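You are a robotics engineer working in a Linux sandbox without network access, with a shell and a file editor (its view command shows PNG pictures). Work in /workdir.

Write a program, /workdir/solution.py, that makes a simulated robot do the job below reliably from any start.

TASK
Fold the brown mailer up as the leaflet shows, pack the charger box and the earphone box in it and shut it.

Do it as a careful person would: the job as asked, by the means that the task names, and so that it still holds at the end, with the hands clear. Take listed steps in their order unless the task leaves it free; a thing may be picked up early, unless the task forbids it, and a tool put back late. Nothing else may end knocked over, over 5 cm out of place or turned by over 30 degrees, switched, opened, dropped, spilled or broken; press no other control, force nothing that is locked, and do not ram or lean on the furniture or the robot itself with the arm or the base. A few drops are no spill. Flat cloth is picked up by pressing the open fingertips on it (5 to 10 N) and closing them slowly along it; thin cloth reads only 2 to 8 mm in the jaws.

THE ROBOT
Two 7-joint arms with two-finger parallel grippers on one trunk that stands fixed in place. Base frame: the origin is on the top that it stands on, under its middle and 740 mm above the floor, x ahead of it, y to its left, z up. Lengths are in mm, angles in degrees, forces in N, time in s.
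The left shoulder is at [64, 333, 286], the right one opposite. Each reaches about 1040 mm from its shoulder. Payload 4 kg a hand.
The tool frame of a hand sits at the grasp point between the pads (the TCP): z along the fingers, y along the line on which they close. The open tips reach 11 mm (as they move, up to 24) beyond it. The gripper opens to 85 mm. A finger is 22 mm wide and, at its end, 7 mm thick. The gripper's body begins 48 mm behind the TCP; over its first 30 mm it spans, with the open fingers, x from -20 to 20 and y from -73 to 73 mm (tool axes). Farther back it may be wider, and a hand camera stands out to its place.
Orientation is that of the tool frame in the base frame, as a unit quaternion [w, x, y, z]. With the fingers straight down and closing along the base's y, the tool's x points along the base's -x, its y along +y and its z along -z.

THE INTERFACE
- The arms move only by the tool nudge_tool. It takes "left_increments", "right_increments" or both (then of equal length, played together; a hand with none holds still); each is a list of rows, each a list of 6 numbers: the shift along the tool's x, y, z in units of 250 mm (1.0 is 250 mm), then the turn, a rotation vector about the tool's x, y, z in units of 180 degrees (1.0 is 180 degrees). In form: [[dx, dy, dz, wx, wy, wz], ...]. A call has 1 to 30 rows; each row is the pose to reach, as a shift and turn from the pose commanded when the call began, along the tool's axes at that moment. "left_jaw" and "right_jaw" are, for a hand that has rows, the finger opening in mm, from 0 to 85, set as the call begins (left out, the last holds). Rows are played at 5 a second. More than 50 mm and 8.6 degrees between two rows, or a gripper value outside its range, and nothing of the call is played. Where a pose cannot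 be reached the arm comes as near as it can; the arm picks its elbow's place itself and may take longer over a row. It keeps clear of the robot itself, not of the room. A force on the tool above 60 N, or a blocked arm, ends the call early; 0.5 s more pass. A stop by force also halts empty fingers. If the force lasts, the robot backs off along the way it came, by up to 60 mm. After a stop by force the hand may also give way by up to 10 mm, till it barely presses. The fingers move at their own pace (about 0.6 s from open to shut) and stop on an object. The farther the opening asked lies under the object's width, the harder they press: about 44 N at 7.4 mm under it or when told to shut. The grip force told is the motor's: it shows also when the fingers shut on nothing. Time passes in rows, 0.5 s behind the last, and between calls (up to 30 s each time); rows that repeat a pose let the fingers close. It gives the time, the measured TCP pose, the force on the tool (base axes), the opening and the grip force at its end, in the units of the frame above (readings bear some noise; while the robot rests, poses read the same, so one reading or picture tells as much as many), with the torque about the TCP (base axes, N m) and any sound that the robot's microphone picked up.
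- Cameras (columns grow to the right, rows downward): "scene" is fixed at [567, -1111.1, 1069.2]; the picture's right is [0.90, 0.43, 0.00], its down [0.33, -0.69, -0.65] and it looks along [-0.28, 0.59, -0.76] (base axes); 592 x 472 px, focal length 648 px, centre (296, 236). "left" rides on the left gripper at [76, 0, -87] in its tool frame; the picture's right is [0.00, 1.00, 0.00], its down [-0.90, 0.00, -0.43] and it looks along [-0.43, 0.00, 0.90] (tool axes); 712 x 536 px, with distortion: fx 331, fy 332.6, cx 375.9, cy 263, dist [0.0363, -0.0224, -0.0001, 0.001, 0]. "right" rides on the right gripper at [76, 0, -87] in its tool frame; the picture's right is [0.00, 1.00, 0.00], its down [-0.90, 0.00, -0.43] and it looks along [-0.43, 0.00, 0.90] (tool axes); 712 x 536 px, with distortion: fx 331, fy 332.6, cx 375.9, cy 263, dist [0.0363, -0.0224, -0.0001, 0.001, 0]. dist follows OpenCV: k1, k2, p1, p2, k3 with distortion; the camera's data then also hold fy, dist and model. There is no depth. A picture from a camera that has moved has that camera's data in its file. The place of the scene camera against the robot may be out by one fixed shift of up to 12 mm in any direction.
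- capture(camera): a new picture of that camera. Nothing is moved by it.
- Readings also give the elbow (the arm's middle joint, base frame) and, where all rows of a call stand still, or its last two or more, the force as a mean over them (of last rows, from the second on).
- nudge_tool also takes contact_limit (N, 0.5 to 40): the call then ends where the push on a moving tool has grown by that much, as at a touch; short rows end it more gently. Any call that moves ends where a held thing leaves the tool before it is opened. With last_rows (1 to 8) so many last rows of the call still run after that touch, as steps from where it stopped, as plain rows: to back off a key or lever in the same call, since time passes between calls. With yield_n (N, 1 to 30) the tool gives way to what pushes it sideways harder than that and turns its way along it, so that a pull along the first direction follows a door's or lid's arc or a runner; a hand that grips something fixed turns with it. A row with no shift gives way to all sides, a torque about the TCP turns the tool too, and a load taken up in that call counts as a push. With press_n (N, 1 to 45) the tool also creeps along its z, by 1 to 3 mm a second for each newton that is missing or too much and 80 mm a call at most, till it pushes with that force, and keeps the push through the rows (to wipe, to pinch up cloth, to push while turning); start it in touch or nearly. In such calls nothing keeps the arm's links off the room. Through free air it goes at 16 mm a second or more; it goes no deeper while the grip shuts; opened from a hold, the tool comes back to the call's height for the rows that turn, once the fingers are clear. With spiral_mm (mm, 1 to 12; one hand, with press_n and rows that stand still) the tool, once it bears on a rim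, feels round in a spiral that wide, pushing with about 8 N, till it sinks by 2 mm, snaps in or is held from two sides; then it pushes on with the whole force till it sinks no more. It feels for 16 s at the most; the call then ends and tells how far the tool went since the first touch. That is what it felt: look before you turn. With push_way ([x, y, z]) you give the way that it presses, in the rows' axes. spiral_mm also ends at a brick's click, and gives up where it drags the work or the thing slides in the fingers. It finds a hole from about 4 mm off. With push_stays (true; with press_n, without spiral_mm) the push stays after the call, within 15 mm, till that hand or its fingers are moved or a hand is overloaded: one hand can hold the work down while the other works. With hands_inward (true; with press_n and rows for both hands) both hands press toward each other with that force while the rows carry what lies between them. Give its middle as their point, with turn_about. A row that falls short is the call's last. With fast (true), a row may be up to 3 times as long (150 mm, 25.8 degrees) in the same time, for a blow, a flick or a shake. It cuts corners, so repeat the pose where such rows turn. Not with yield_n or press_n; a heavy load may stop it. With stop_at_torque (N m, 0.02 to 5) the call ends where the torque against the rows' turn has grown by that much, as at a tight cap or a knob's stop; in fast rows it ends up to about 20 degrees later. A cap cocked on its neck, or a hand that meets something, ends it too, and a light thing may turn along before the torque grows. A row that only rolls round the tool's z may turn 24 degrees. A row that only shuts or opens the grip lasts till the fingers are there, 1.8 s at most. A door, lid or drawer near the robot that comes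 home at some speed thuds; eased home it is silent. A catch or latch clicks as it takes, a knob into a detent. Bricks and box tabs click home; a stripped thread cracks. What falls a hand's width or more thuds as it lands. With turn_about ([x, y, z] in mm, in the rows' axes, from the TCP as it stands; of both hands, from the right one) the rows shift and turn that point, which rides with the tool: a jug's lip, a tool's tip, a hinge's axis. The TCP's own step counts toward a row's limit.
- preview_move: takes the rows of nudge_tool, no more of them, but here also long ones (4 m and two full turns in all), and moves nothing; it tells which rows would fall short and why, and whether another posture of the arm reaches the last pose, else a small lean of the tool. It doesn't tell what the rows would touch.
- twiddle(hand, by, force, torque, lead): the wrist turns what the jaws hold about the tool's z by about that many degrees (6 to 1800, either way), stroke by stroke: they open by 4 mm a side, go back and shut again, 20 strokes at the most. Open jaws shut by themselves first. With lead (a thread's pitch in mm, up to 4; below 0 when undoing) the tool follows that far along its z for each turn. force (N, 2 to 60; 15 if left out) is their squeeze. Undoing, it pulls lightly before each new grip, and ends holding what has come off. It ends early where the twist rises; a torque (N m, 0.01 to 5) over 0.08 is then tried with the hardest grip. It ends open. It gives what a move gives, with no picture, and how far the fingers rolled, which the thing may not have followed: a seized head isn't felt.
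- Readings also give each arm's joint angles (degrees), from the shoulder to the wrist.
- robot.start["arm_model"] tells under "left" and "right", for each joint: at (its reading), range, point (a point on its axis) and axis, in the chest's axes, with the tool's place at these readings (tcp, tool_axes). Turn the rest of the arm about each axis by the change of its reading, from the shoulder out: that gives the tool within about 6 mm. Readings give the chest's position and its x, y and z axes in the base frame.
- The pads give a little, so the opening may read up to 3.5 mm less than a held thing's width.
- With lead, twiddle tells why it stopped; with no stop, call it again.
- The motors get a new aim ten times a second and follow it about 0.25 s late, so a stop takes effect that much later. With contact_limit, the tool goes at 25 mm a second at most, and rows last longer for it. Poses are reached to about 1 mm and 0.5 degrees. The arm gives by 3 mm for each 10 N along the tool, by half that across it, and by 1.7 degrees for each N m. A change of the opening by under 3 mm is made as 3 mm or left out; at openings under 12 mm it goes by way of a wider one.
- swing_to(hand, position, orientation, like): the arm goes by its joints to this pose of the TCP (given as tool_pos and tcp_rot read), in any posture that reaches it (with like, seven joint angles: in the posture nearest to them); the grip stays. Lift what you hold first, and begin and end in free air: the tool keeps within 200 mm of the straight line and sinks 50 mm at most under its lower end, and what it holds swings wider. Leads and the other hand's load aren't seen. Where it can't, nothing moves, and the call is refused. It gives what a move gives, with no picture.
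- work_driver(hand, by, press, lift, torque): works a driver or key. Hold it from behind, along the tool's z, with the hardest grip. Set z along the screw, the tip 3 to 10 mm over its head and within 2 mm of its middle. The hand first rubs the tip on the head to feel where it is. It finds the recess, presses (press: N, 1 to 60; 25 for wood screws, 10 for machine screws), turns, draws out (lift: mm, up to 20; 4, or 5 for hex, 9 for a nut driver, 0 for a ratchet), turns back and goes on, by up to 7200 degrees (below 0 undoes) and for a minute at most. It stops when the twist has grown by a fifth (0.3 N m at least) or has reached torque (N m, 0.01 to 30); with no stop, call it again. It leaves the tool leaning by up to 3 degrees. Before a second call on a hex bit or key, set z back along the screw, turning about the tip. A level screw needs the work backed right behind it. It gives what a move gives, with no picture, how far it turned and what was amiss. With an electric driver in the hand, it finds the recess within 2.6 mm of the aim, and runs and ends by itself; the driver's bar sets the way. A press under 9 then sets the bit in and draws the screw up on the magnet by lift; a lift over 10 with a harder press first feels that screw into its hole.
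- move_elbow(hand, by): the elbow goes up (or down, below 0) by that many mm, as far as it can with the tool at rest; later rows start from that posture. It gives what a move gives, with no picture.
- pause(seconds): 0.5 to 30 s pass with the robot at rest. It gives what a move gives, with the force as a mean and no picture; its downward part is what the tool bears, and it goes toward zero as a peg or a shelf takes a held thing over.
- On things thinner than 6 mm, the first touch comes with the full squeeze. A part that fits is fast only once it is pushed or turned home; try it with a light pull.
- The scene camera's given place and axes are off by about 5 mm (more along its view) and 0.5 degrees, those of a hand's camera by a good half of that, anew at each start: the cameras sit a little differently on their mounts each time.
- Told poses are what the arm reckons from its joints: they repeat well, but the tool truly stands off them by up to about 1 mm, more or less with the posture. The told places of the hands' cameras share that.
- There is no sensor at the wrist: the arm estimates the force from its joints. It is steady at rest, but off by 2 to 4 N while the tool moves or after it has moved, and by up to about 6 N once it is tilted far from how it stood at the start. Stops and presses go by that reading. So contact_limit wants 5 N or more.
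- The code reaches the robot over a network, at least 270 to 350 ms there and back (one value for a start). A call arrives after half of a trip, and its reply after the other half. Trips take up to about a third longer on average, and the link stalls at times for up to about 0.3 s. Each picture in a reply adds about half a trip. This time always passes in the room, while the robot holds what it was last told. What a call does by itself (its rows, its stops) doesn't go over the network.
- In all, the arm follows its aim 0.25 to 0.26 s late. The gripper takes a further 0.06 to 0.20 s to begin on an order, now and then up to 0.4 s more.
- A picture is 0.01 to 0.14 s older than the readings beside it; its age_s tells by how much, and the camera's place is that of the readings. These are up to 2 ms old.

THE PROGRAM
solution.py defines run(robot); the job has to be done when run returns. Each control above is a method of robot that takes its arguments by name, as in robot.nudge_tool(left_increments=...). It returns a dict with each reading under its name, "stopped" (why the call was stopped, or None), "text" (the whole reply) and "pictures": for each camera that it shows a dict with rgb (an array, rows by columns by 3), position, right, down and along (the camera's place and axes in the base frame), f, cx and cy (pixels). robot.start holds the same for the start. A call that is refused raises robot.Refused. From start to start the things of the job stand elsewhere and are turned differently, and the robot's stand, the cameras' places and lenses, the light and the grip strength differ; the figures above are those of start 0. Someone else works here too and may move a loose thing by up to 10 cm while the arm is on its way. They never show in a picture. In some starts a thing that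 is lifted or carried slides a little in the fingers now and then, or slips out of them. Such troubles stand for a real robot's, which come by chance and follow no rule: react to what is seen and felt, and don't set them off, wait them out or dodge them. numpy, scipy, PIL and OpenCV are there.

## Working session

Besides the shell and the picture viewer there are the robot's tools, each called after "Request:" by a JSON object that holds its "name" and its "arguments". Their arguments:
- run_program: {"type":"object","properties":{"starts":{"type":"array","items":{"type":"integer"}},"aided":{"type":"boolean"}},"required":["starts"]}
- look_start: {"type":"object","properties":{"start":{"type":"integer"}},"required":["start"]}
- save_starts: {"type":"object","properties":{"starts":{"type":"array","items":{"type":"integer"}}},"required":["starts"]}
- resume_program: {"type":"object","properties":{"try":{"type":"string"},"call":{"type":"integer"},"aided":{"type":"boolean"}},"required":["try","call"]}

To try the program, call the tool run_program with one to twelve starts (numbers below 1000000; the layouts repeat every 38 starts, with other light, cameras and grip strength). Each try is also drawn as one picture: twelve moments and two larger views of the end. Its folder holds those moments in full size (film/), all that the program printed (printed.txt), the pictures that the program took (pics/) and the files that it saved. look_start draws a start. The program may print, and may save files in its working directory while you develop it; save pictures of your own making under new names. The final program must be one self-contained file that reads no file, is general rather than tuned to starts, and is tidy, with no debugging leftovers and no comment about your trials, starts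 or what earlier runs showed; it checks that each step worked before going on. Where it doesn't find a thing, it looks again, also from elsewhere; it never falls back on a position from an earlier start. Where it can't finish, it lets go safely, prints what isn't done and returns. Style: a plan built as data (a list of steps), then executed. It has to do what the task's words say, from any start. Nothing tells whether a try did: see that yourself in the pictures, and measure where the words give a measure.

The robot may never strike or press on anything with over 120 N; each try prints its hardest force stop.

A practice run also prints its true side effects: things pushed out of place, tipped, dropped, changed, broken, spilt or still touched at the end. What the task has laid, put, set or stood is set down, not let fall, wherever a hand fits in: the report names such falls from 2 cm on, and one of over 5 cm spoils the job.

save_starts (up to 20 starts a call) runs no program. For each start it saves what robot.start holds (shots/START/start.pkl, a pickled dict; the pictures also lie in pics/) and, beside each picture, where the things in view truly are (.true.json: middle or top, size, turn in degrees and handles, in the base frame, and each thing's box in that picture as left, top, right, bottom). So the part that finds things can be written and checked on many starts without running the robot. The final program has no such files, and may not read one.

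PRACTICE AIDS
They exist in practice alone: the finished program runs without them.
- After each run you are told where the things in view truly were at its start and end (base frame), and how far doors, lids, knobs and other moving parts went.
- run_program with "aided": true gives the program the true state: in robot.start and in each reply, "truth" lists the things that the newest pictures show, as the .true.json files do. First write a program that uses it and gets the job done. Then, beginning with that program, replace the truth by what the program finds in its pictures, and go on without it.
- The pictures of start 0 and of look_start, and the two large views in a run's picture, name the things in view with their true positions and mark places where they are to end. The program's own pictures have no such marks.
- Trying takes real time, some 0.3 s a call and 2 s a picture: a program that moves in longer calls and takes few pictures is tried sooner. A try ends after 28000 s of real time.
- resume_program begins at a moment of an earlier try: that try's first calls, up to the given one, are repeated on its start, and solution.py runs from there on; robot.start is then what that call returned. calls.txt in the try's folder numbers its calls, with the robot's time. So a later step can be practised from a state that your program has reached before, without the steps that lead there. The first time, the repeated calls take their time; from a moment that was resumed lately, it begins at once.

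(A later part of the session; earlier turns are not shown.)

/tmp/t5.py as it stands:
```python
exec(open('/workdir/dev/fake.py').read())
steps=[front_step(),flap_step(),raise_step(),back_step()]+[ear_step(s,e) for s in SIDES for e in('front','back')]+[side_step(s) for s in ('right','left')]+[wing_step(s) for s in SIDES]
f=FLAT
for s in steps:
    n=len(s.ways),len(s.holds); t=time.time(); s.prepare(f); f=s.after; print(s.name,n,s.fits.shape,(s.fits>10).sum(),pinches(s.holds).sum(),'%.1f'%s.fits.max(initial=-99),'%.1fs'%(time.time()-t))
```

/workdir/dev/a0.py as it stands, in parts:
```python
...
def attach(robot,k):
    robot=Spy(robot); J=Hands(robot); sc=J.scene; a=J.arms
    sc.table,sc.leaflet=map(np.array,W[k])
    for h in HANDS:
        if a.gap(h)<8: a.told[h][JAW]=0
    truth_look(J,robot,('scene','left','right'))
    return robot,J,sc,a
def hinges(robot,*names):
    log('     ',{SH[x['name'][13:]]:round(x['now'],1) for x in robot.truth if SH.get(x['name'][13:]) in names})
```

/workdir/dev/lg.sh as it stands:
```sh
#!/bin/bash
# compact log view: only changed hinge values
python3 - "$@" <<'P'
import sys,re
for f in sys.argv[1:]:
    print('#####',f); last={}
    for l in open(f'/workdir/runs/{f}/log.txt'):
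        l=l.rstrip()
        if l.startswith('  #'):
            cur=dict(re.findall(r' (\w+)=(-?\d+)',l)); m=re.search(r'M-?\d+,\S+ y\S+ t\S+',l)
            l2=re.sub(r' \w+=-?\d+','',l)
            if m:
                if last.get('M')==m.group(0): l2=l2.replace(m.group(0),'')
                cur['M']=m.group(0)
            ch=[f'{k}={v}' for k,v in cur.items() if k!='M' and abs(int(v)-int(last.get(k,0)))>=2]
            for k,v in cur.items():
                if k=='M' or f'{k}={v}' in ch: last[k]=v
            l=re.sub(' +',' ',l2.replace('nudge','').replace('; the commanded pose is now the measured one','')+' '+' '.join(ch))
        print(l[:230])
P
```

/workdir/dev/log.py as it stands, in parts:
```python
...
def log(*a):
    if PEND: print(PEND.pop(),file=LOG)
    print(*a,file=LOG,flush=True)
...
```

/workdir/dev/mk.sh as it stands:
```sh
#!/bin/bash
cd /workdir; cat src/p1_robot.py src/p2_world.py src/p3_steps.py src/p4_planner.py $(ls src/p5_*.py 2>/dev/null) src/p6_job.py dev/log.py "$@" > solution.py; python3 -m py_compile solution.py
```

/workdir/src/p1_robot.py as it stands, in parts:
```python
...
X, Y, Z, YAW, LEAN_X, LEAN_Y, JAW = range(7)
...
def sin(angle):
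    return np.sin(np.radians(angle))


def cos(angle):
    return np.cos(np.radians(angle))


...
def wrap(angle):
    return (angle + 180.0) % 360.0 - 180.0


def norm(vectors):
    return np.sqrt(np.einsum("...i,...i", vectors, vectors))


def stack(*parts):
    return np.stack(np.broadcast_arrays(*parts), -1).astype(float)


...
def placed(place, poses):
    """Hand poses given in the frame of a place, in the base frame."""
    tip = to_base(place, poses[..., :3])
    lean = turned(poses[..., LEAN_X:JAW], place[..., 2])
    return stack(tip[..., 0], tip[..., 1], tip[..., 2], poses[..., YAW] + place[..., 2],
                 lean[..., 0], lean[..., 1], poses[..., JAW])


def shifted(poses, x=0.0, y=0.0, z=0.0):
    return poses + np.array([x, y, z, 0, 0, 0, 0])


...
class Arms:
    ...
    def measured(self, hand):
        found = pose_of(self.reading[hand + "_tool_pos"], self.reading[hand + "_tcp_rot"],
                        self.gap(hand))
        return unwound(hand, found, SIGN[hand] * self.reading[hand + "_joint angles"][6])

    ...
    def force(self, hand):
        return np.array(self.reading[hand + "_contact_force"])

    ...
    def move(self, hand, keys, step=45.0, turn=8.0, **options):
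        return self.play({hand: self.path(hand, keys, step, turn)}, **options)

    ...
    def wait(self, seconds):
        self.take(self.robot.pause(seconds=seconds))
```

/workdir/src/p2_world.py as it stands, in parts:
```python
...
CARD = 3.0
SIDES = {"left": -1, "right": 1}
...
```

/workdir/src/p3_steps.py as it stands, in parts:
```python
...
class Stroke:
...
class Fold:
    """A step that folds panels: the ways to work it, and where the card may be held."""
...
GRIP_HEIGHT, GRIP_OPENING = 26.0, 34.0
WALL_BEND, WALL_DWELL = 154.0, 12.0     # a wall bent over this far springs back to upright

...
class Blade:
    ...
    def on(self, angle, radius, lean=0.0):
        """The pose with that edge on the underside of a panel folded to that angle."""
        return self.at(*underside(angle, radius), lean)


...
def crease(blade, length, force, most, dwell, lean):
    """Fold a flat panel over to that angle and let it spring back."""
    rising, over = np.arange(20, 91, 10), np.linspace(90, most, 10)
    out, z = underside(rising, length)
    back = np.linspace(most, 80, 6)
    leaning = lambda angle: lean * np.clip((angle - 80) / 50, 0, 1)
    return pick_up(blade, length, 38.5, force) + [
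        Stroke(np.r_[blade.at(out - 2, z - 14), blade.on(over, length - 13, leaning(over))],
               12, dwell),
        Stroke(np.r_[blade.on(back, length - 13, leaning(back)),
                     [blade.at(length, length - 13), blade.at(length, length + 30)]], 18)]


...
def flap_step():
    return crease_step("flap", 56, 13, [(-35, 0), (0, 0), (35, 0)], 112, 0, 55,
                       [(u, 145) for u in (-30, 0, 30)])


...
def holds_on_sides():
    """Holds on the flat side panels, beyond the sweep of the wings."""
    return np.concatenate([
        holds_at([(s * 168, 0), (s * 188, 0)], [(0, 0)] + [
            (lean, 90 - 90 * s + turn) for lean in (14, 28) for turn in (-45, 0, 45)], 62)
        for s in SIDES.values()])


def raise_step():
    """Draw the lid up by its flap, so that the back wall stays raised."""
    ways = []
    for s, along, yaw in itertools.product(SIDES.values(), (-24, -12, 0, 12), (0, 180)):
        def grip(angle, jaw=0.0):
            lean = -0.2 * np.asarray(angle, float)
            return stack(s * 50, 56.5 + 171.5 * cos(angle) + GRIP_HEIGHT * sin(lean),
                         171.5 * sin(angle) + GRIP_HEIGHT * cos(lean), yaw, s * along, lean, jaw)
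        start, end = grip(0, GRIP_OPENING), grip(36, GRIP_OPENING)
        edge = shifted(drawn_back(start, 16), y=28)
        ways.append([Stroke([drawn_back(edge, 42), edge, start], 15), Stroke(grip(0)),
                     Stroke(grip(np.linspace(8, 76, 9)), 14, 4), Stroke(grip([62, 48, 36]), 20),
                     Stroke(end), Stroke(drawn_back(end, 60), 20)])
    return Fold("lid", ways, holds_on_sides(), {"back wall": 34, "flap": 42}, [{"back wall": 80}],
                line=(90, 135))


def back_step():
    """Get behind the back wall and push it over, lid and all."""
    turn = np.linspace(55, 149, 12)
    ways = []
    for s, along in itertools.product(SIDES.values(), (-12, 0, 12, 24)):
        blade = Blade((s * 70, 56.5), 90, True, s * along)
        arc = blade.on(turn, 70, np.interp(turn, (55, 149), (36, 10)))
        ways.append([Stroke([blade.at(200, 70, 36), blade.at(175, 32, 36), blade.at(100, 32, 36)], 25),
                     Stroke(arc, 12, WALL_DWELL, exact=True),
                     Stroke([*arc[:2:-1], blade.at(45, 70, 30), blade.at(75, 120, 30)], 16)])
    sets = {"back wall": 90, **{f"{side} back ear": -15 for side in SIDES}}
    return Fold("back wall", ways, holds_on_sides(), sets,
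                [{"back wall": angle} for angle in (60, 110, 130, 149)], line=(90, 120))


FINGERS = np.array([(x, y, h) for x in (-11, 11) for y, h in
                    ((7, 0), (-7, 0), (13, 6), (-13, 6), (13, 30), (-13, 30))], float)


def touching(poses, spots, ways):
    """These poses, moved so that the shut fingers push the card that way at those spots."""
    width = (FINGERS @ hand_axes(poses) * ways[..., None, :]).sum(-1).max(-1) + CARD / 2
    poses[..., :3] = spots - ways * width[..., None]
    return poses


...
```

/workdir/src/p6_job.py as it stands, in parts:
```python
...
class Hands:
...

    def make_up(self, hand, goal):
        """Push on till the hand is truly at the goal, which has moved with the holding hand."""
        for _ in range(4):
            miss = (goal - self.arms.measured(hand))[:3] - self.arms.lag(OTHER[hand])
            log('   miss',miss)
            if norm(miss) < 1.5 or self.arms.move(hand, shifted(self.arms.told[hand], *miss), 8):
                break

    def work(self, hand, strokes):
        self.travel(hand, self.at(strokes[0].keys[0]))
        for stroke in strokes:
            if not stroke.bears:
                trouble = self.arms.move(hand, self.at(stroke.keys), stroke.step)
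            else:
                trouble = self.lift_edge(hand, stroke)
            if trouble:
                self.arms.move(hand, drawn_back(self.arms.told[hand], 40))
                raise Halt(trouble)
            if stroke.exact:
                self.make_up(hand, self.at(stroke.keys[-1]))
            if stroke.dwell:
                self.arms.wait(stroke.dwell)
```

Request:
{"name": "run_program", "arguments": {"starts": [6,24], "aided": true}}

```text
start 6: the program ran to its end; ended at 206 s after 74 calls; force stops 0; side effects: none; picture: runs/026_start6/film.png
truly, at the start (base frame, mm): brown mailer middle [224.0, 64.0, 2.0], turned 57.0 degrees; charger box middle [18.0, -229.0, 10.0], turned 14.0 degrees; brown mailer inside top [221.0, 67.0, 3.0], turned 57.0 degrees; earphone box middle [182.0, 334.0, 9.0], turned 122.0 degrees; brown mailer right inner wall middle [332.0, 231.0, 2.0], turned to 0.0 degrees (shut 90.0, open 0.0); brown mailer right wall top middle [314.0, 203.0, 2.0], turned to 0.0 degrees (shut 90.0, open 0.0); brown mailer right outer wall middle [295.0, 173.0, 2.0], turned to -0.0 degrees (shut 90.0, open 0.0); brown mailer front wall middle [297.0, 17.0, 2.0], turned to 0.0 degrees (shut 90.0, open 0.0); brown mailer right front ear middle [362.0, 118.0, 2.0], turned to -0.0 degrees (shut 90.0, open 0.0); brown mailer right back ear middle [216.0, 212.0, 2.0], turned to 0.0 degrees (shut 90.0, open 0.0); brown mailer left front ear middle [231.0, -83.0, 2.0], turned to -0.0 degrees (shut 90.0, open 0.0); brown mailer left outer wall middle [153.0, -45.0, 2.0], turned to -0.0 degrees (shut 90.0, open 0.0); brown mailer right lid wing middle [137.0, 252.0, 2.0], turned to 0.0 degrees (shut 90.0, open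 0.0); brown mailer left wall top middle [134.0, -74.0, 2.0], turned to 0.0 degrees (shut 90.0, open 0.0); brown mailer back wall middle [150.0, 112.0, 2.0], turned to -0.0 degrees (shut 90.0, open 0.0); brown mailer left inner wall middle [115.0, -103.0, 2.0], turned to 0.0 degrees (shut 90.0, open 0.0)
truly, at the end (base frame, mm): brown mailer middle [281.0, -120.0, 2.0], turned -180.0 degrees; charger box middle [23.0, -290.0, 10.0], turned -39.0 degrees; brown mailer inside top [281.0, -124.0, 3.0], turned -180.0 degrees; earphone box middle [182.0, 334.0, 9.0], turned 122.0 degrees; brown mailer right wall top middle [116.0, -121.0, 2.0], turned to -0.0 degrees (shut 90.0, open 0.0); brown mailer right inner wall middle [82.0, -121.0, 2.0], turned to 0.1 degrees (shut 90.0, open 0.0); brown mailer right outer wall middle [151.0, -121.0, 2.0], turned to -0.0 degrees (shut 90.0, open 0.0); brown mailer right front ear middle [161.0, -57.0, 31.0], turned to -13.2 degrees (shut 90.0, open 0.0); brown mailer right back ear middle [162.0, -202.0, 18.0], turned to 0.2 degrees (shut 90.0, open 0.0); brown mailer right lid wing middle [172.0, -275.0, 68.0], turned to 0.2 degrees (shut 90.0, open 0.0); brown mailer front wall middle [280.0, -62.0, 33.0], turned to 87.6 degrees (shut 90.0, open 0.0); brown mailer back wall middle [282.0, -202.0, 19.0], turned to 33.7 degrees (shut 90.0, open 0.0); brown mailer lid middle [282.0, -274.0, 68.0], turned to 0.7 degrees (shut 90.0, open 0.0); brown mailer tuck flap middle [283.0, -319.0, 127.0], turned to 55.6 degrees (shut 90.0, open 0.0); brown mailer left front ear middle [400.0, -55.0, 31.0], turned to -13.2 degrees (shut 90.0, open 0.0); brown mailer left back ear middle [402.0, -200.0, 19.0], turned to 0.8 degrees (shut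 90.0, open 0.0)
truly, parts that move: brown mailer right inner wall turns from 90 (shut) to 0 (open) degrees: 0 at the start, 0 to 0.1 on the way, 0.1 at the end; brown mailer right wall top turns from 90 (shut) to 0 (open) degrees: 0 at the start, 0 to 0.1 on the way, -0 at the end; brown mailer right outer wall turns from 90 (shut) to 0 (open) degrees: -0 at the start, -0.1 to 0.3 on the way, -0 at the end; brown mailer front wall turns from 90 (shut) to 0 (open) degrees: 0 at the start, 0 to 147.2 on the way, 87.6 at the end; brown mailer right front ear turns from 90 (shut) to 0 (open) degrees: -0 at the start, -28.6 to -0 on the way, -13.2 at the end; brown mailer right back ear turns from 90 (shut) to 0 (open) degrees: 0 at the start, 0 to 0.2 on the way, 0.2 at the end; brown mailer left front ear turns from 90 (shut) to 0 (open) degrees: -0 at the start, -28.6 to -0 on the way, -13.2 at the end; brown mailer left outer wall turns from 90 (shut) to 0 (open) degrees: -0 at the start, -0 to -0 on the way, -0 at the end
HALT back wall there is no clear way for the left hand

start 24: the program ran to its end; ended at 499 s after 206 calls; force stops 0; side effects: none; picture: runs/026_start24/film.png
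truly, at the start (base frame, mm): brown mailer middle [256.0, -310.0, 2.0], turned -117.0 degrees; charger box middle [102.0, 70.0, 10.0], turned -137.0 degrees; brown mailer inside top [260.0, -311.0, 3.0], turned -117.0 degrees; earphone box middle [551.0, -562.0, 9.0], turned 72.0 degrees; mailer leaflet middle [455.0, -26.0, 133.0], turned -42.0 degrees; brown mailer right lid wing middle [362.0, -487.0, 2.0], turned to 0.0 degrees (shut 90.0, open 0.0); brown mailer tuck flap middle [485.0, -426.0, 2.0], turned to -0.0 degrees (shut 90.0, open 0.0); brown mailer right back ear middle [279.0, -456.0, 2.0], turned to 0.0 degrees (shut 90.0, open 0.0); brown mailer lid middle [412.0, -389.0, 2.0], turned to -0.0 degrees (shut 90.0, open 0.0); brown mailer left inner wall middle [346.0, -132.0, 2.0], turned to 0.0 degrees (shut 90.0, open 0.0); brown mailer back wall middle [335.0, -350.0, 2.0], turned to -0.0 degrees (shut 90.0, open 0.0); brown mailer left wall top middle [331.0, -163.0, 2.0], turned to 0.0 degrees (shut 90.0, open 0.0); brown mailer right inner wall middle [166.0, -487.0, 2.0], turned to 0.0 degrees (shut 90.0, open 0.0); brown mailer right wall top middle [181.0, -457.0, 2.0], turned to 0.0 degrees (shut 90.0, open 0.0); brown mailer left back ear middle [388.0, -242.0, 2.0], turned to 0.0 degrees (shut 90.0, open 0.0); brown mailer right outer wall middle [197.0, -426.0, 2.0], turned to -0.0 degrees (shut 90.0, open 0.0)
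truly, at the end (base frame, mm): brown mailer middle [281.0, -320.0, 2.0], turned 90.0 degrees; charger box middle [102.0, 70.0, 10.0], turned -137.0 degrees; brown mailer inside top [277.0, -320.0, 3.0], turned 90.0 degrees; earphone box middle [551.0, -562.0, 9.0], turned 72.0 degrees; brown mailer left lid wing middle [152.0, -428.0, 91.0], turned to -16.1 degrees (shut 90.0, open 0.0); brown mailer left back ear middle [234.0, -418.0, 39.0], turned to 82.5 degrees (shut 90.0, open 0.0); brown mailer left front ear middle [317.0, -428.0, 32.0], turned to 57.8 degrees (shut 90.0, open 0.0); brown mailer left inner wall middle [280.0, -516.0, 15.0], turned to -1.4 degrees (shut 90.0, open 0.0); brown mailer left wall top middle [280.0, -484.0, 3.0], turned to 21.8 degrees (shut 90.0, open 0.0); brown mailer left outer wall middle [280.0, -450.0, 2.0], turned to 0.0 degrees (shut 90.0, open 0.0); brown mailer lid middle [157.0, -319.0, 95.0], turned to -23.2 degrees (shut 90.0, open 0.0); brown mailer tuck flap middle [120.0, -319.0, 160.0], turned to 54.3 degrees (shut 90.0, open 0.0); brown mailer front wall middle [339.0, -320.0, 33.0], turned to 87.9 degrees (shut 90.0, open 0.0); brown mailer back wall middle [211.0, -319.0, 30.0], turned to 65.2 degrees (shut 90.0, open 0.0); brown mailer right back ear middle [235.0, -221.0, 39.0], turned to 82.0 degrees (shut 90.0, open 0.0); brown mailer right front ear middle [316.0, -217.0, 33.0], turned to 71.8 degrees (shut 90.0, open 0.0)
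truly, parts that move: brown mailer right lid wing turns from 90 (shut) to 0 (open) degrees: 0 at the start, -41 to 0.9 on the way, -20.1 at the end; brown mailer tuck flap turns from 90 (shut) to 0 (open) degrees: -0 at the start, -0 to 107.5 on the way, 54.3 at the end; brown mailer right back ear turns from 90 (shut) to 0 (open) degrees: 0 at the start, -4 to 145.3 on the way, 82 at the end; brown mailer lid turns from 90 (shut) to 0 (open) degrees: -0 at the start, -52.6 to 10.9 on the way, -23.2 at the end; brown mailer left inner wall turns from 90 (shut) to 0 (open) degrees: 0 at the start, -1.4 to 14.8 on the way, -1.4 at the end; brown mailer back wall turns from 90 (shut) to 0 (open) degrees: -0 at the start, -0.1 to 143.6 on the way, 65.2 at the end; brown mailer left wall top turns from 90 (shut) to 0 (open) degrees: 0 at the start, -0.7 to 22.3 on the way, 21.8 at the end; brown mailer right inner wall turns from 90 (shut) to 0 (open) degrees: 0 at the start, 0 to 17.2 on the way, 2.5 at the end
HALT right wing there is no clear way for the right hand
```

```bash
cd /workdir; cat > dev/wk.sh <<'E'
#!/bin/bash
# only the working part of the named steps
r=$1; shift
dev/lg.sh $r | awk -v pat="$1" '/^==/{on=($0~pat); w=0; if(on)print; next} on&&/^ room|HALT/{print; next} on&&/^ work/{w=1; next} on&&w&&!/move_/' | sed 's/ g0.0//; s/lag\[/[/' | cut -c1-150
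E
chmod +x dev/wk.sh; for k in 6 24; do dev/wk.sh 026_start$k 'lid|back wall'; done
```

```text
== lid
 room 29.0 right hold [168.   0.  -1.   0.   0.   0.  62.] way [ 50. 228.  26. 180. -24.  -0.   0.]
 #62 178s R12 g34.1 l[-1 5 34] r[0 -1 0] 
 #63 180s R7 g34.1 l[-1 5 34] r[0 -3 1] T=75
 #64 181s R1 g2.9 l[-1 5 34] r[0 -6 0] [-0.8 0.8 -1.1] T=90
 #65 186s R18 g3.5 l[-1 5 34] r[1 -4 4] M281,-120,2 y-180 t0 [-0.6 -0.5 -1.6] B=69 Lid=10 T=26
 #66 191s pause l[-1 5 34] r[1 -3 3] 
 #67 193s R8 g3.3 l[-1 5 34] r[2 -4 2] M281,-120,2 y-179 t0 [-1.4 0.3 -1.7] B=34 Lid=2 T=61
 #68 195s R1 g34.1 l[-1 5 34] r[0 0 0] [-1.7 -0.1 -2.2] T=55
 #69 197s R4 g34.1 l[-1 5 34] r[0 -1 -1] 
== back wall
 room 25.2 right hold [188.    0.    0.9 225.    9.9   9.9  62. ] way [ 71.4 106.8  54.6  90.  -24.   36.    0. ]
HALT there is no clear way for the left hand
== lid
 room 31.1 right hold [-168.     0.     0.9  405.    -9.9   -9.9   62. ] way [-50. 228.  26. 180.   0.  -0.   0.]
 #59 171s R16 g34.4 l[-4 4 33] r[0 0 0] 
 #60 173s R7 g34.4 l[-4 4 34] r[1 -1 0] T=72
 #61 175s R1 g2.8 l[-4 4 33] r[0 0 0] T=89
 #62 179s R18 g2.8 l[-3 4 33] r[0 -4 1] M274,-352,2 y-120 t0 [-0.5 1.3 -0.9] B=68 Lid=10 T=26
 #63 184s pause l[-3 4 33] r[0 -3 1] 
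 #64 186s R8 g2.8 l[-4 4 33] r[-1 -3 2] B=34 Lid=2 T=61
 #65 188s R1 g33.9 l[-4 4 33] r[-1 -2 1] T=54
 #66 189s R4 g33.9 l[-3 4 33] r[0 0 -1] M275,-352,2 y-120 t0 
== back wall
 room 26.5 right hold [-188.     0.     0.9  315.    -9.9    9.9   62. ] way [-71.4 106.8  54.6  90.   24.   36.    0. ]
 #79 213s R24 l[-4 5 32] r[2 0 -2] [0.7 1.2 0.4] 
 #80 215s R7 l[-4 5 32] r[3 0 0] B=36 T=76
 #81 220s R17 l[-4 5 32] r[12 -6 28] [-7.8 6. -9.5] B=142 Lbe=-7 Lid=-51 T=86
   miss [-4.2  0.6 12.7]
 #82 221s R2 l[-4 5 33] r[11 -6 0] M269,-348,3 y-121 t1 [-6.5 6. -1.3] Lbe=-17 Lo=-2 T=84
   miss [0.5 0.2 8.4]
 #83 222s R2 l[-4 5 33] r[1 -2 -2] M269,-348,2 y-121 t0 B=138 Lbe=-9 Lid=-15 T=55
   miss [ 6.6 -5.9  0.8]
 #84 224s R2 l[-4 5 33] r[0 0 0] B=133 Lbe=-4
   miss [-0.1 -0.   0.5]
 #85 236s pause l[-4 5 33] r[0 0 -1] 
 #86 241s R17 l[-4 5 33] r[1 0 -2] M269,-349,2 y-121 t0 B=73 Lid=-20
```

```bash
cd /workdir; cat > dev/a2.py <<'E'
def run(robot):
    robot,J,sc,a=attach(robot,24)
    h='right'; loc=placed(np.r_[0,0,-sc.mailer[2]],a.told[h]); yaw=round(wrap(loc[YAW])/180)*180; along=loc[LEAN_X]
    def at(w,l,lean):
        w,l=np.array(w,float),np.array(l,float)
        return J.at(stack(-50,56.5+63*cos(w)+109.5*cos(l)+24.5*sin(lean),1.5+63*sin(w)+109.5*sin(l)+24.5*cos(lean),yaw,along,lean,0))
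    for w in(25,50,75):
        a.move(h,at([w-12,w],[w-12,w],0),12); hinges(robot,'B','Lid','T')
    a.wait(3)
    for w in(45,25,12,0):
        a.move(h,at([w+10,w],[w+10,w],15),12); hinges(robot,'B','Lid','T')
    for w,l in((20,-11.3),(32,-17.7),(45,-24),(65,-26),(90,-12)):
        s=a.move(h,at(w,l,15),5); hinges(robot,'B','Lid','T')
        if s or norm(a.force(h))>25: break
E
dev/mk.sh dev/a0.py dev/a1.py dev/a2.py
```

```text
(no output)
```

Request:
{"name": "resume_program", "arguments": {"try": "026_start24", "call": 61, "aided": true}}

```text
start 24: the program ran to its end; ended at 201 s after 15 calls; force stops 0; side effects: ml box flap is still touched; ml box left side is still touched; ml box left inner is still touched; picture: runs/027_start24/film.png
truly, at the start (base frame, mm): brown mailer middle [256.0, -310.0, 2.0], turned -117.0 degrees; charger box middle [102.0, 70.0, 10.0], turned -137.0 degrees; brown mailer inside top [260.0, -311.0, 3.0], turned -117.0 degrees; earphone box middle [551.0, -562.0, 9.0], turned 72.0 degrees; mailer leaflet middle [455.0, -26.0, 133.0], turned -42.0 degrees; brown mailer right lid wing middle [362.0, -487.0, 2.0], turned to 0.0 degrees (shut 90.0, open 0.0); brown mailer tuck flap middle [485.0, -426.0, 2.0], turned to -0.0 degrees (shut 90.0, open 0.0); brown mailer right back ear middle [279.0, -456.0, 2.0], turned to 0.0 degrees (shut 90.0, open 0.0); brown mailer lid middle [412.0, -389.0, 2.0], turned to -0.0 degrees (shut 90.0, open 0.0); brown mailer left inner wall middle [346.0, -132.0, 2.0], turned to 0.0 degrees (shut 90.0, open 0.0); brown mailer back wall middle [335.0, -350.0, 2.0], turned to -0.0 degrees (shut 90.0, open 0.0); brown mailer left wall top middle [331.0,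 -163.0, 2.0], turned to 0.0 degrees (shut 90.0, open 0.0); brown mailer right inner wall middle [166.0, -487.0, 2.0], turned to 0.0 degrees (shut 90.0, open 0.0); brown mailer right wall top middle [181.0, -457.0, 2.0], turned to 0.0 degrees (shut 90.0, open 0.0); brown mailer left back ear middle [388.0, -242.0, 2.0], turned to 0.0 degrees (shut 90.0, open 0.0); brown mailer right outer wall middle [197.0, -426.0, 2.0], turned to -0.0 degrees (shut 90.0, open 0.0)
truly, at the end (base frame, mm): brown mailer middle [264.0, -344.0, 4.0], turned -122.0 degrees; charger box middle [102.0, 70.0, 10.0], turned -137.0 degrees; brown mailer inside top [268.0, -346.0, 6.0], turned -122.0 degrees; earphone box middle [551.0, -562.0, 9.0], turned 72.0 degrees; brown mailer left wall top middle [352.0, -204.0, 1.0], turned to 0.6 degrees (shut 90.0, open 0.0); brown mailer left inner wall middle [370.0, -175.0, 1.0], turned to -0.5 degrees (shut 90.0, open 0.0); brown mailer left outer wall middle [334.0, -234.0, 1.0], turned to 1.5 degrees (shut 90.0, open 0.0); brown mailer tuck flap middle [456.0, -463.0, 41.0], turned to 93.6 degrees (shut 90.0, open 0.0); brown mailer left front ear middle [275.0, -208.0, 31.0], turned to -13.1 degrees (shut 90.0, open 0.0); brown mailer lid middle [412.0, -437.0, 10.0], turned to -0.5 degrees (shut 90.0, open 0.0); brown mailer left lid wing middle [471.0, -343.0, 7.0], turned to 0.3 degrees (shut 90.0, open 0.0); brown mailer left back ear middle [402.0, -288.0, 3.0], turned to 1.3 degrees (shut 90.0, open 0.0); brown mailer back wall middle [339.0, -391.0, 6.0], turned to 3.1 degrees (shut 90.0, open 0.0); brown mailer right lid wing middle [354.0, -530.0, 14.0], turned to 0.5 degrees (shut 90.0, open 0.0); brown mailer front wall middle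 [216.0, -312.0, 35.0], turned to 87.4 degrees (shut 90.0, open 0.0); mailer leaflet middle [455.0, -26.0, 133.0], turned -42.0 degrees
truly, parts that move: brown mailer right lid wing turns from 90 (shut) to 0 (open) degrees: 0 at the start, 0 to 0.5 on the way, 0.5 at the end; brown mailer tuck flap turns from 90 (shut) to 0 (open) degrees: -0 at the start, -0 to 107.5 on the way, 93.6 at the end; brown mailer right back ear turns from 90 (shut) to 0 (open) degrees: 0 at the start, 0 to 0.2 on the way, 0.2 at the end; brown mailer lid turns from 90 (shut) to 0 (open) degrees: -0 at the start, -1.3 to 11.9 on the way, -0.5 at the end; brown mailer left inner wall turns from 90 (shut) to 0 (open) degrees: 0 at the start, -0.5 to 0 on the way, -0.5 at the end; brown mailer back wall turns from 90 (shut) to 0 (open) degrees: -0 at the start, -0.1 to 67.6 on the way, 3.1 at the end; brown mailer left wall top turns from 90 (shut) to 0 (open) degrees: 0 at the start, 0 to 0.6 on the way, 0.6 at the end; brown mailer right inner wall turns from 90 (shut) to 0 (open) degrees: 0 at the start, 0 to 0 on the way, 0 at the end
```

```bash
cd /workdir; dev/lg.sh $(ls runs | tail -1) | cut -c1-120
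```

```text
##### 027_start24
 #4 178s R8 g2.8 l[-3 4 33] r[0 0 -3] M275,-352,2 y-120 t0 lag[0.7 0.2 1.6] B=16 F=87 Lfe=-13 Lid=11 T=61
      {'T': 61.9, 'Lid': 11.8, 'B': 16.6}
 #5 181s R8 g2.8 l[-3 4 33] r[0 -3 0] lag[-0.2 0.9 1.3] B=41 T=37
      {'T': 37.6, 'Lid': 11.9, 'B': 41.4}
 #6 183s R8 g2.8 l[-3 4 33] r[2 -3 2] B=67 T=13
      {'T': 13.0, 'Lid': 11.1, 'B': 67.1}
 #7 187s pause l[-4 4 33] r[1 -3 2] 
 #8 190s R9 g2.8 l[-3 4 33] r[2 -2 3] B=42 Lid=3 T=30
      {'T': 30.1, 'Lid': 3.3, 'B': 42.3}
 #9 192s R6 g2.8 l[-3 4 33] r[1 -1 1] B=24 T=50
      {'T': 50.8, 'Lid': 0.4, 'B': 24.2}
 #10 194s R4 g2.8 l[-3 4 33] r[0 -2 1] B=12 Lid=-1 T=64
      {'T': 64.2, 'Lid': -1.2, 'B': 12.1}
 #11 195s R4 g2.8 l[-3 4 33] r[-1 -1 7] T=75
      {'T': 75.0, 'Lid': -1.3, 'B': 0.8}
 #12 196s R2 g2.8 l[-3 4 33] r[6 -4 5] lag[-3.7 3.1 -1.3] 
      {'T': 76.5, 'Lid': -1.3, 'B': 0.8}
 #13 198s R2 g3.1 l[-4 4 33] r[11 -9 0] M273,-351,2 y-120 t0 lag[-8.6 7.8 -1.7] T=78
      {'T': 78.7, 'Lid': -1.3, 'B': 0.8}
 #14 199s R3 g3.9 l[-5 6 34] r[16 -18 0] M269,-348,2 y-121 t1 lag[-12.5 14.3 -2.3] T=81
      {'T': 81.7, 'Lid': -1.3, 'B': 0.8}
 #15 201s R5 g11.2 l[-6 10 37] r[17 -24 2] M264,-344,4 y-122 t2 lag[-15.6 16.8 -4.1] B=3 T=93
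      {'T': 93.2, 'Lid': -0.5, 'B': 3.2}
```

```bash
cd /workdir
python3 - <<'E'
p='src/p3_steps.py'; s=open(p).read()
a=s.index('def back_step():'); b=s.index('FINGERS = ')
s=s[:a]+'''def back_step():
    """Get behind the back wall and push it over, lid and all."""
    turn = np.linspace(75, WALL_BEND, 10)
    push, radial = stack(0, -sin(turn), cos(turn)), stack(0, cos(turn), sin(turn))
    ways = []
    for s, along, yaw in itertools.product(SIDES.values(), (-24, -12, 0, 12), (0, 180)):
        arc = stack(0, 0, 0, yaw, s * along, np.interp(turn, (85, WALL_BEND), (34, 10)), 0)
        arc = touching(arc, [s * 72, 56.5, CARD / 2] + 52 * radial, push)
        behind = shifted(arc[0], y=62, z=-26)
        ways.append([Stroke([shifted(behind, y=45, z=45), behind], 25),
                     Stroke(arc, 12, WALL_DWELL, exact=True),
                     Stroke([*arc[::-1], shifted(arc[0], y=30, z=45)], 16)])
    sets = {"back wall": 90, **{f"{side} back ear": -15 for side in SIDES}}
    return Fold("back wall", ways, holds_on_sides(), sets,
                [{"back wall": angle} for angle in (70, 110, 130, WALL_BEND)], line=(90, 120))


'''+s[b:]
s=s.replace("WALL_BEND, WALL_DWELL = 154.0, 12.0","WALL_BEND, WALL_DWELL = 148.0, 12.0")
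s=s.replace("lean = -0.2 * np.asarray(angle, float)","lean = -0.25 * np.asarray(angle, float)")
s=s.replace("grip(36, GRIP_OPENING)","grip(50, GRIP_OPENING)").replace("Stroke(grip(np.linspace(8, 76, 9)), 14, 4), Stroke(grip([62, 48, 36]), 20)","Stroke(grip(np.linspace(8, 98, 11)), 14, 4), Stroke(grip([82, 66, 50]), 20)")
s=s.replace('{"back wall": 34, "flap": 42}, [{"back wall": 80}]','{"back wall": 48, "flap": 45}, [{"back wall": 98}]')
s=s.replace('''               12, dwell),
        Stroke(np.r_[blade.on(back''','''               12, dwell, exact=True),
        Stroke(np.r_[blade.on(back''')
s=s.replace("[(-35, 0), (0, 0), (35, 0)], 112, 0, 55,","[(-35, 0), (0, 0), (35, 0)], 108, 0, 55,")
open(p,'w').write(s)
p='src/p6_job.py'; s=open(p).read()
a=s.index('    def make_up('); b=s.index('    def work(')
s=s[:a]+'''    def make_up(self, hand, keys):
        """Push on along the last stretch till the hand is truly at its end."""
        way = (keys[-1] - keys[-2])[:3] / norm((keys[-1] - keys[-2])[:3])
        for _ in range(3):
            short = (keys[-1] - self.arms.measured(hand))[:3] @ way
            log('   short %.1f' % short)
            if short < 0.7 or self.arms.move(hand, shifted(self.arms.told[hand], *(short * way)), 8):
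                break

'''+s[b:]
s=s.replace("self.make_up(hand, self.at(stroke.keys[-1]))","self.make_up(hand, self.at(stroke.keys))")
open(p,'w').write(s)
E
python3 /tmp/t5.py | head -4; dev/wk.sh 026_start24 'ear' | cut -c1-110 | head -40
```

```text
front wall (24, 180) (24, 37) 70 0 32.0 0.8s
flap (18, 180) (18, 77) 187 0 41.0 0.6s
lid (16, 56) (16, 42) 284 0 50.1 0.1s
back wall (16, 56) (14, 24) 110 0 60.8 0.1s
== left front ear
 room 30.8 right hold [ 52.  -56.5  26.    0.   24.    0.   34. ] way [-107.3  -93.2   27.   225.     0.   -18
 #106 284s R7 l[0 0 0] r[-1 1 0] 
 #107 286s R4 l[0 0 0] r[2 0 0] [ 1.4 -0.5 0.6] 
 #108 291s R20 l[0 5 0] r[-3 -8 12] M283,-355,2 y75 t0 [ 1.7 1.3 -2.9] Lfe=148
 #109 294s pause l[0 4 0] r[-3 -8 11] M284,-355,2 y75 t0 
 #110 296s R10 l[0 0 -1] r[0 0 -2] M281,-358,2 y75 t0 Lfe=84
== left back ear
 room 39.9 right hold [ 52.  -56.5  26.    0.   24.    0.   34. ] way [-96.1 102.6  27.  155.  -34.    0.    0
 #115 303s R16 l[0 -1 -1] r[0 0 -2] Lw=-3
 #116 304s R4 l[1 0 -1] r[2 -3 -1] M280,-355,2 y73 t0 Lw=-34
 #117 311s R27 l[-1 0 0] r[2 0 -1] M280,-358,2 y75 t0 Lbe=146 Lw=-16
 #118 313s pause l[-1 0 0] r[2 0 -1] 
 #119 318s R17 l[0 -1 0] r[0 0 -5] M281,-358,2 y75 t0 Lbe=82 Lfe=57
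== right front ear
 room 31.2 left hold [-52.  -56.5  26.  180.  -12.   -0.   34. ] way [106.3 -94.   27.  315.    0.    0.    0.
 #129 330s L7 l[-2 0 0] r[-1 -1 -1] 
 #130 332s L4 l[-2 0 1] r[0 -1 -1] 
 #131 337s L20 l[-2 0 0] r[0 -1 0] Rfe=157
 #132 340s pause l[-2 0 0] r[0 -1 0] 
 #133 342s L9 l[0 0 0] r[0 -1 -1] Rfe=89
== right back ear
 room 35.8 left hold [-52.  -56.5  26.  180.  -12.   -0.   34. ] way [ 96.1 102.6  27.   25.   34.    0.    0.
 #138 349s L16 l[0 0 1] r[1 0 -2] M280,-358,2 y75 t0 Rw=-2
 #139 351s L4 l[0 2 2] r[0 -4 -1] M279,-360,2 y77 t0 Lid=-21 Rw=-41
 #140 356s L21 l[-1 0 -1] r[-1 -2 -1] M280,-358,2 y75 t0 Rbe=145 Rw=-20
 #141 359s pause l[0 0 -1] r[-1 -3 -1] 
 #142 363s L13 l[-2 -2 0] r[0 -3 -1] Rbe=82 Rfe=71
```

```bash
cd /workdir; ls; ls src dev runs | head -100; wc -l src/* dev/*
```

```text
__pycache__
dev
pics
runs
shots
solution.py
src
start0
dev:
a0.py
a1.py
a2.py
a3.py
e1.py
e2.py
e3.py
e4.py
e5.py
e6.py
e7.py
fake.py
lay.py
lay2.py
lg.sh
lib0.py
log.py
mk.sh
vis0.py
wk.sh

runs:
003_start18
004_start18
005_start18
006_start18
007_start18
008_start18
009_start18
010_start3
011_start3
012_start13
012_start2
012_start24
012_start6
013_start24
013_start6
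014_start24
014_start6
015_start6
016_start24
016_start6
017_start6
018_start24
018_start6
019_start6
020_start24
020_start6
021_start24
021_start6
022_start24
023_start24
023_start6
024_start24
025_start24
026_start24
026_start6
027_start24

src:
p1_robot.py
p2_world.py
p3_steps.py
p4_planner.py
p6_job.py
  325 src/p1_robot.py
  136 src/p2_world.py
  305 src/p3_steps.py
  234 src/p4_planner.py
  150 src/p6_job.py
   42 dev/a0.py
   26 dev/a1.py
   14 dev/a2.py
   10 dev/a3.py
   18 dev/e1.py
   28 dev/e2.py
   29 dev/e3.py
   31 dev/e4.py
   17 dev/e5.py
   15 dev/e6.py
   19 dev/e7.py
   25 dev/fake.py
   18 dev/lay.py
   31 dev/lay2.py
   20 dev/lg.sh
   60 dev/lib0.py
   41 dev/log.py
    2 dev/mk.sh
   15 dev/vis0.py
    4 dev/wk.sh
 1615 total
```

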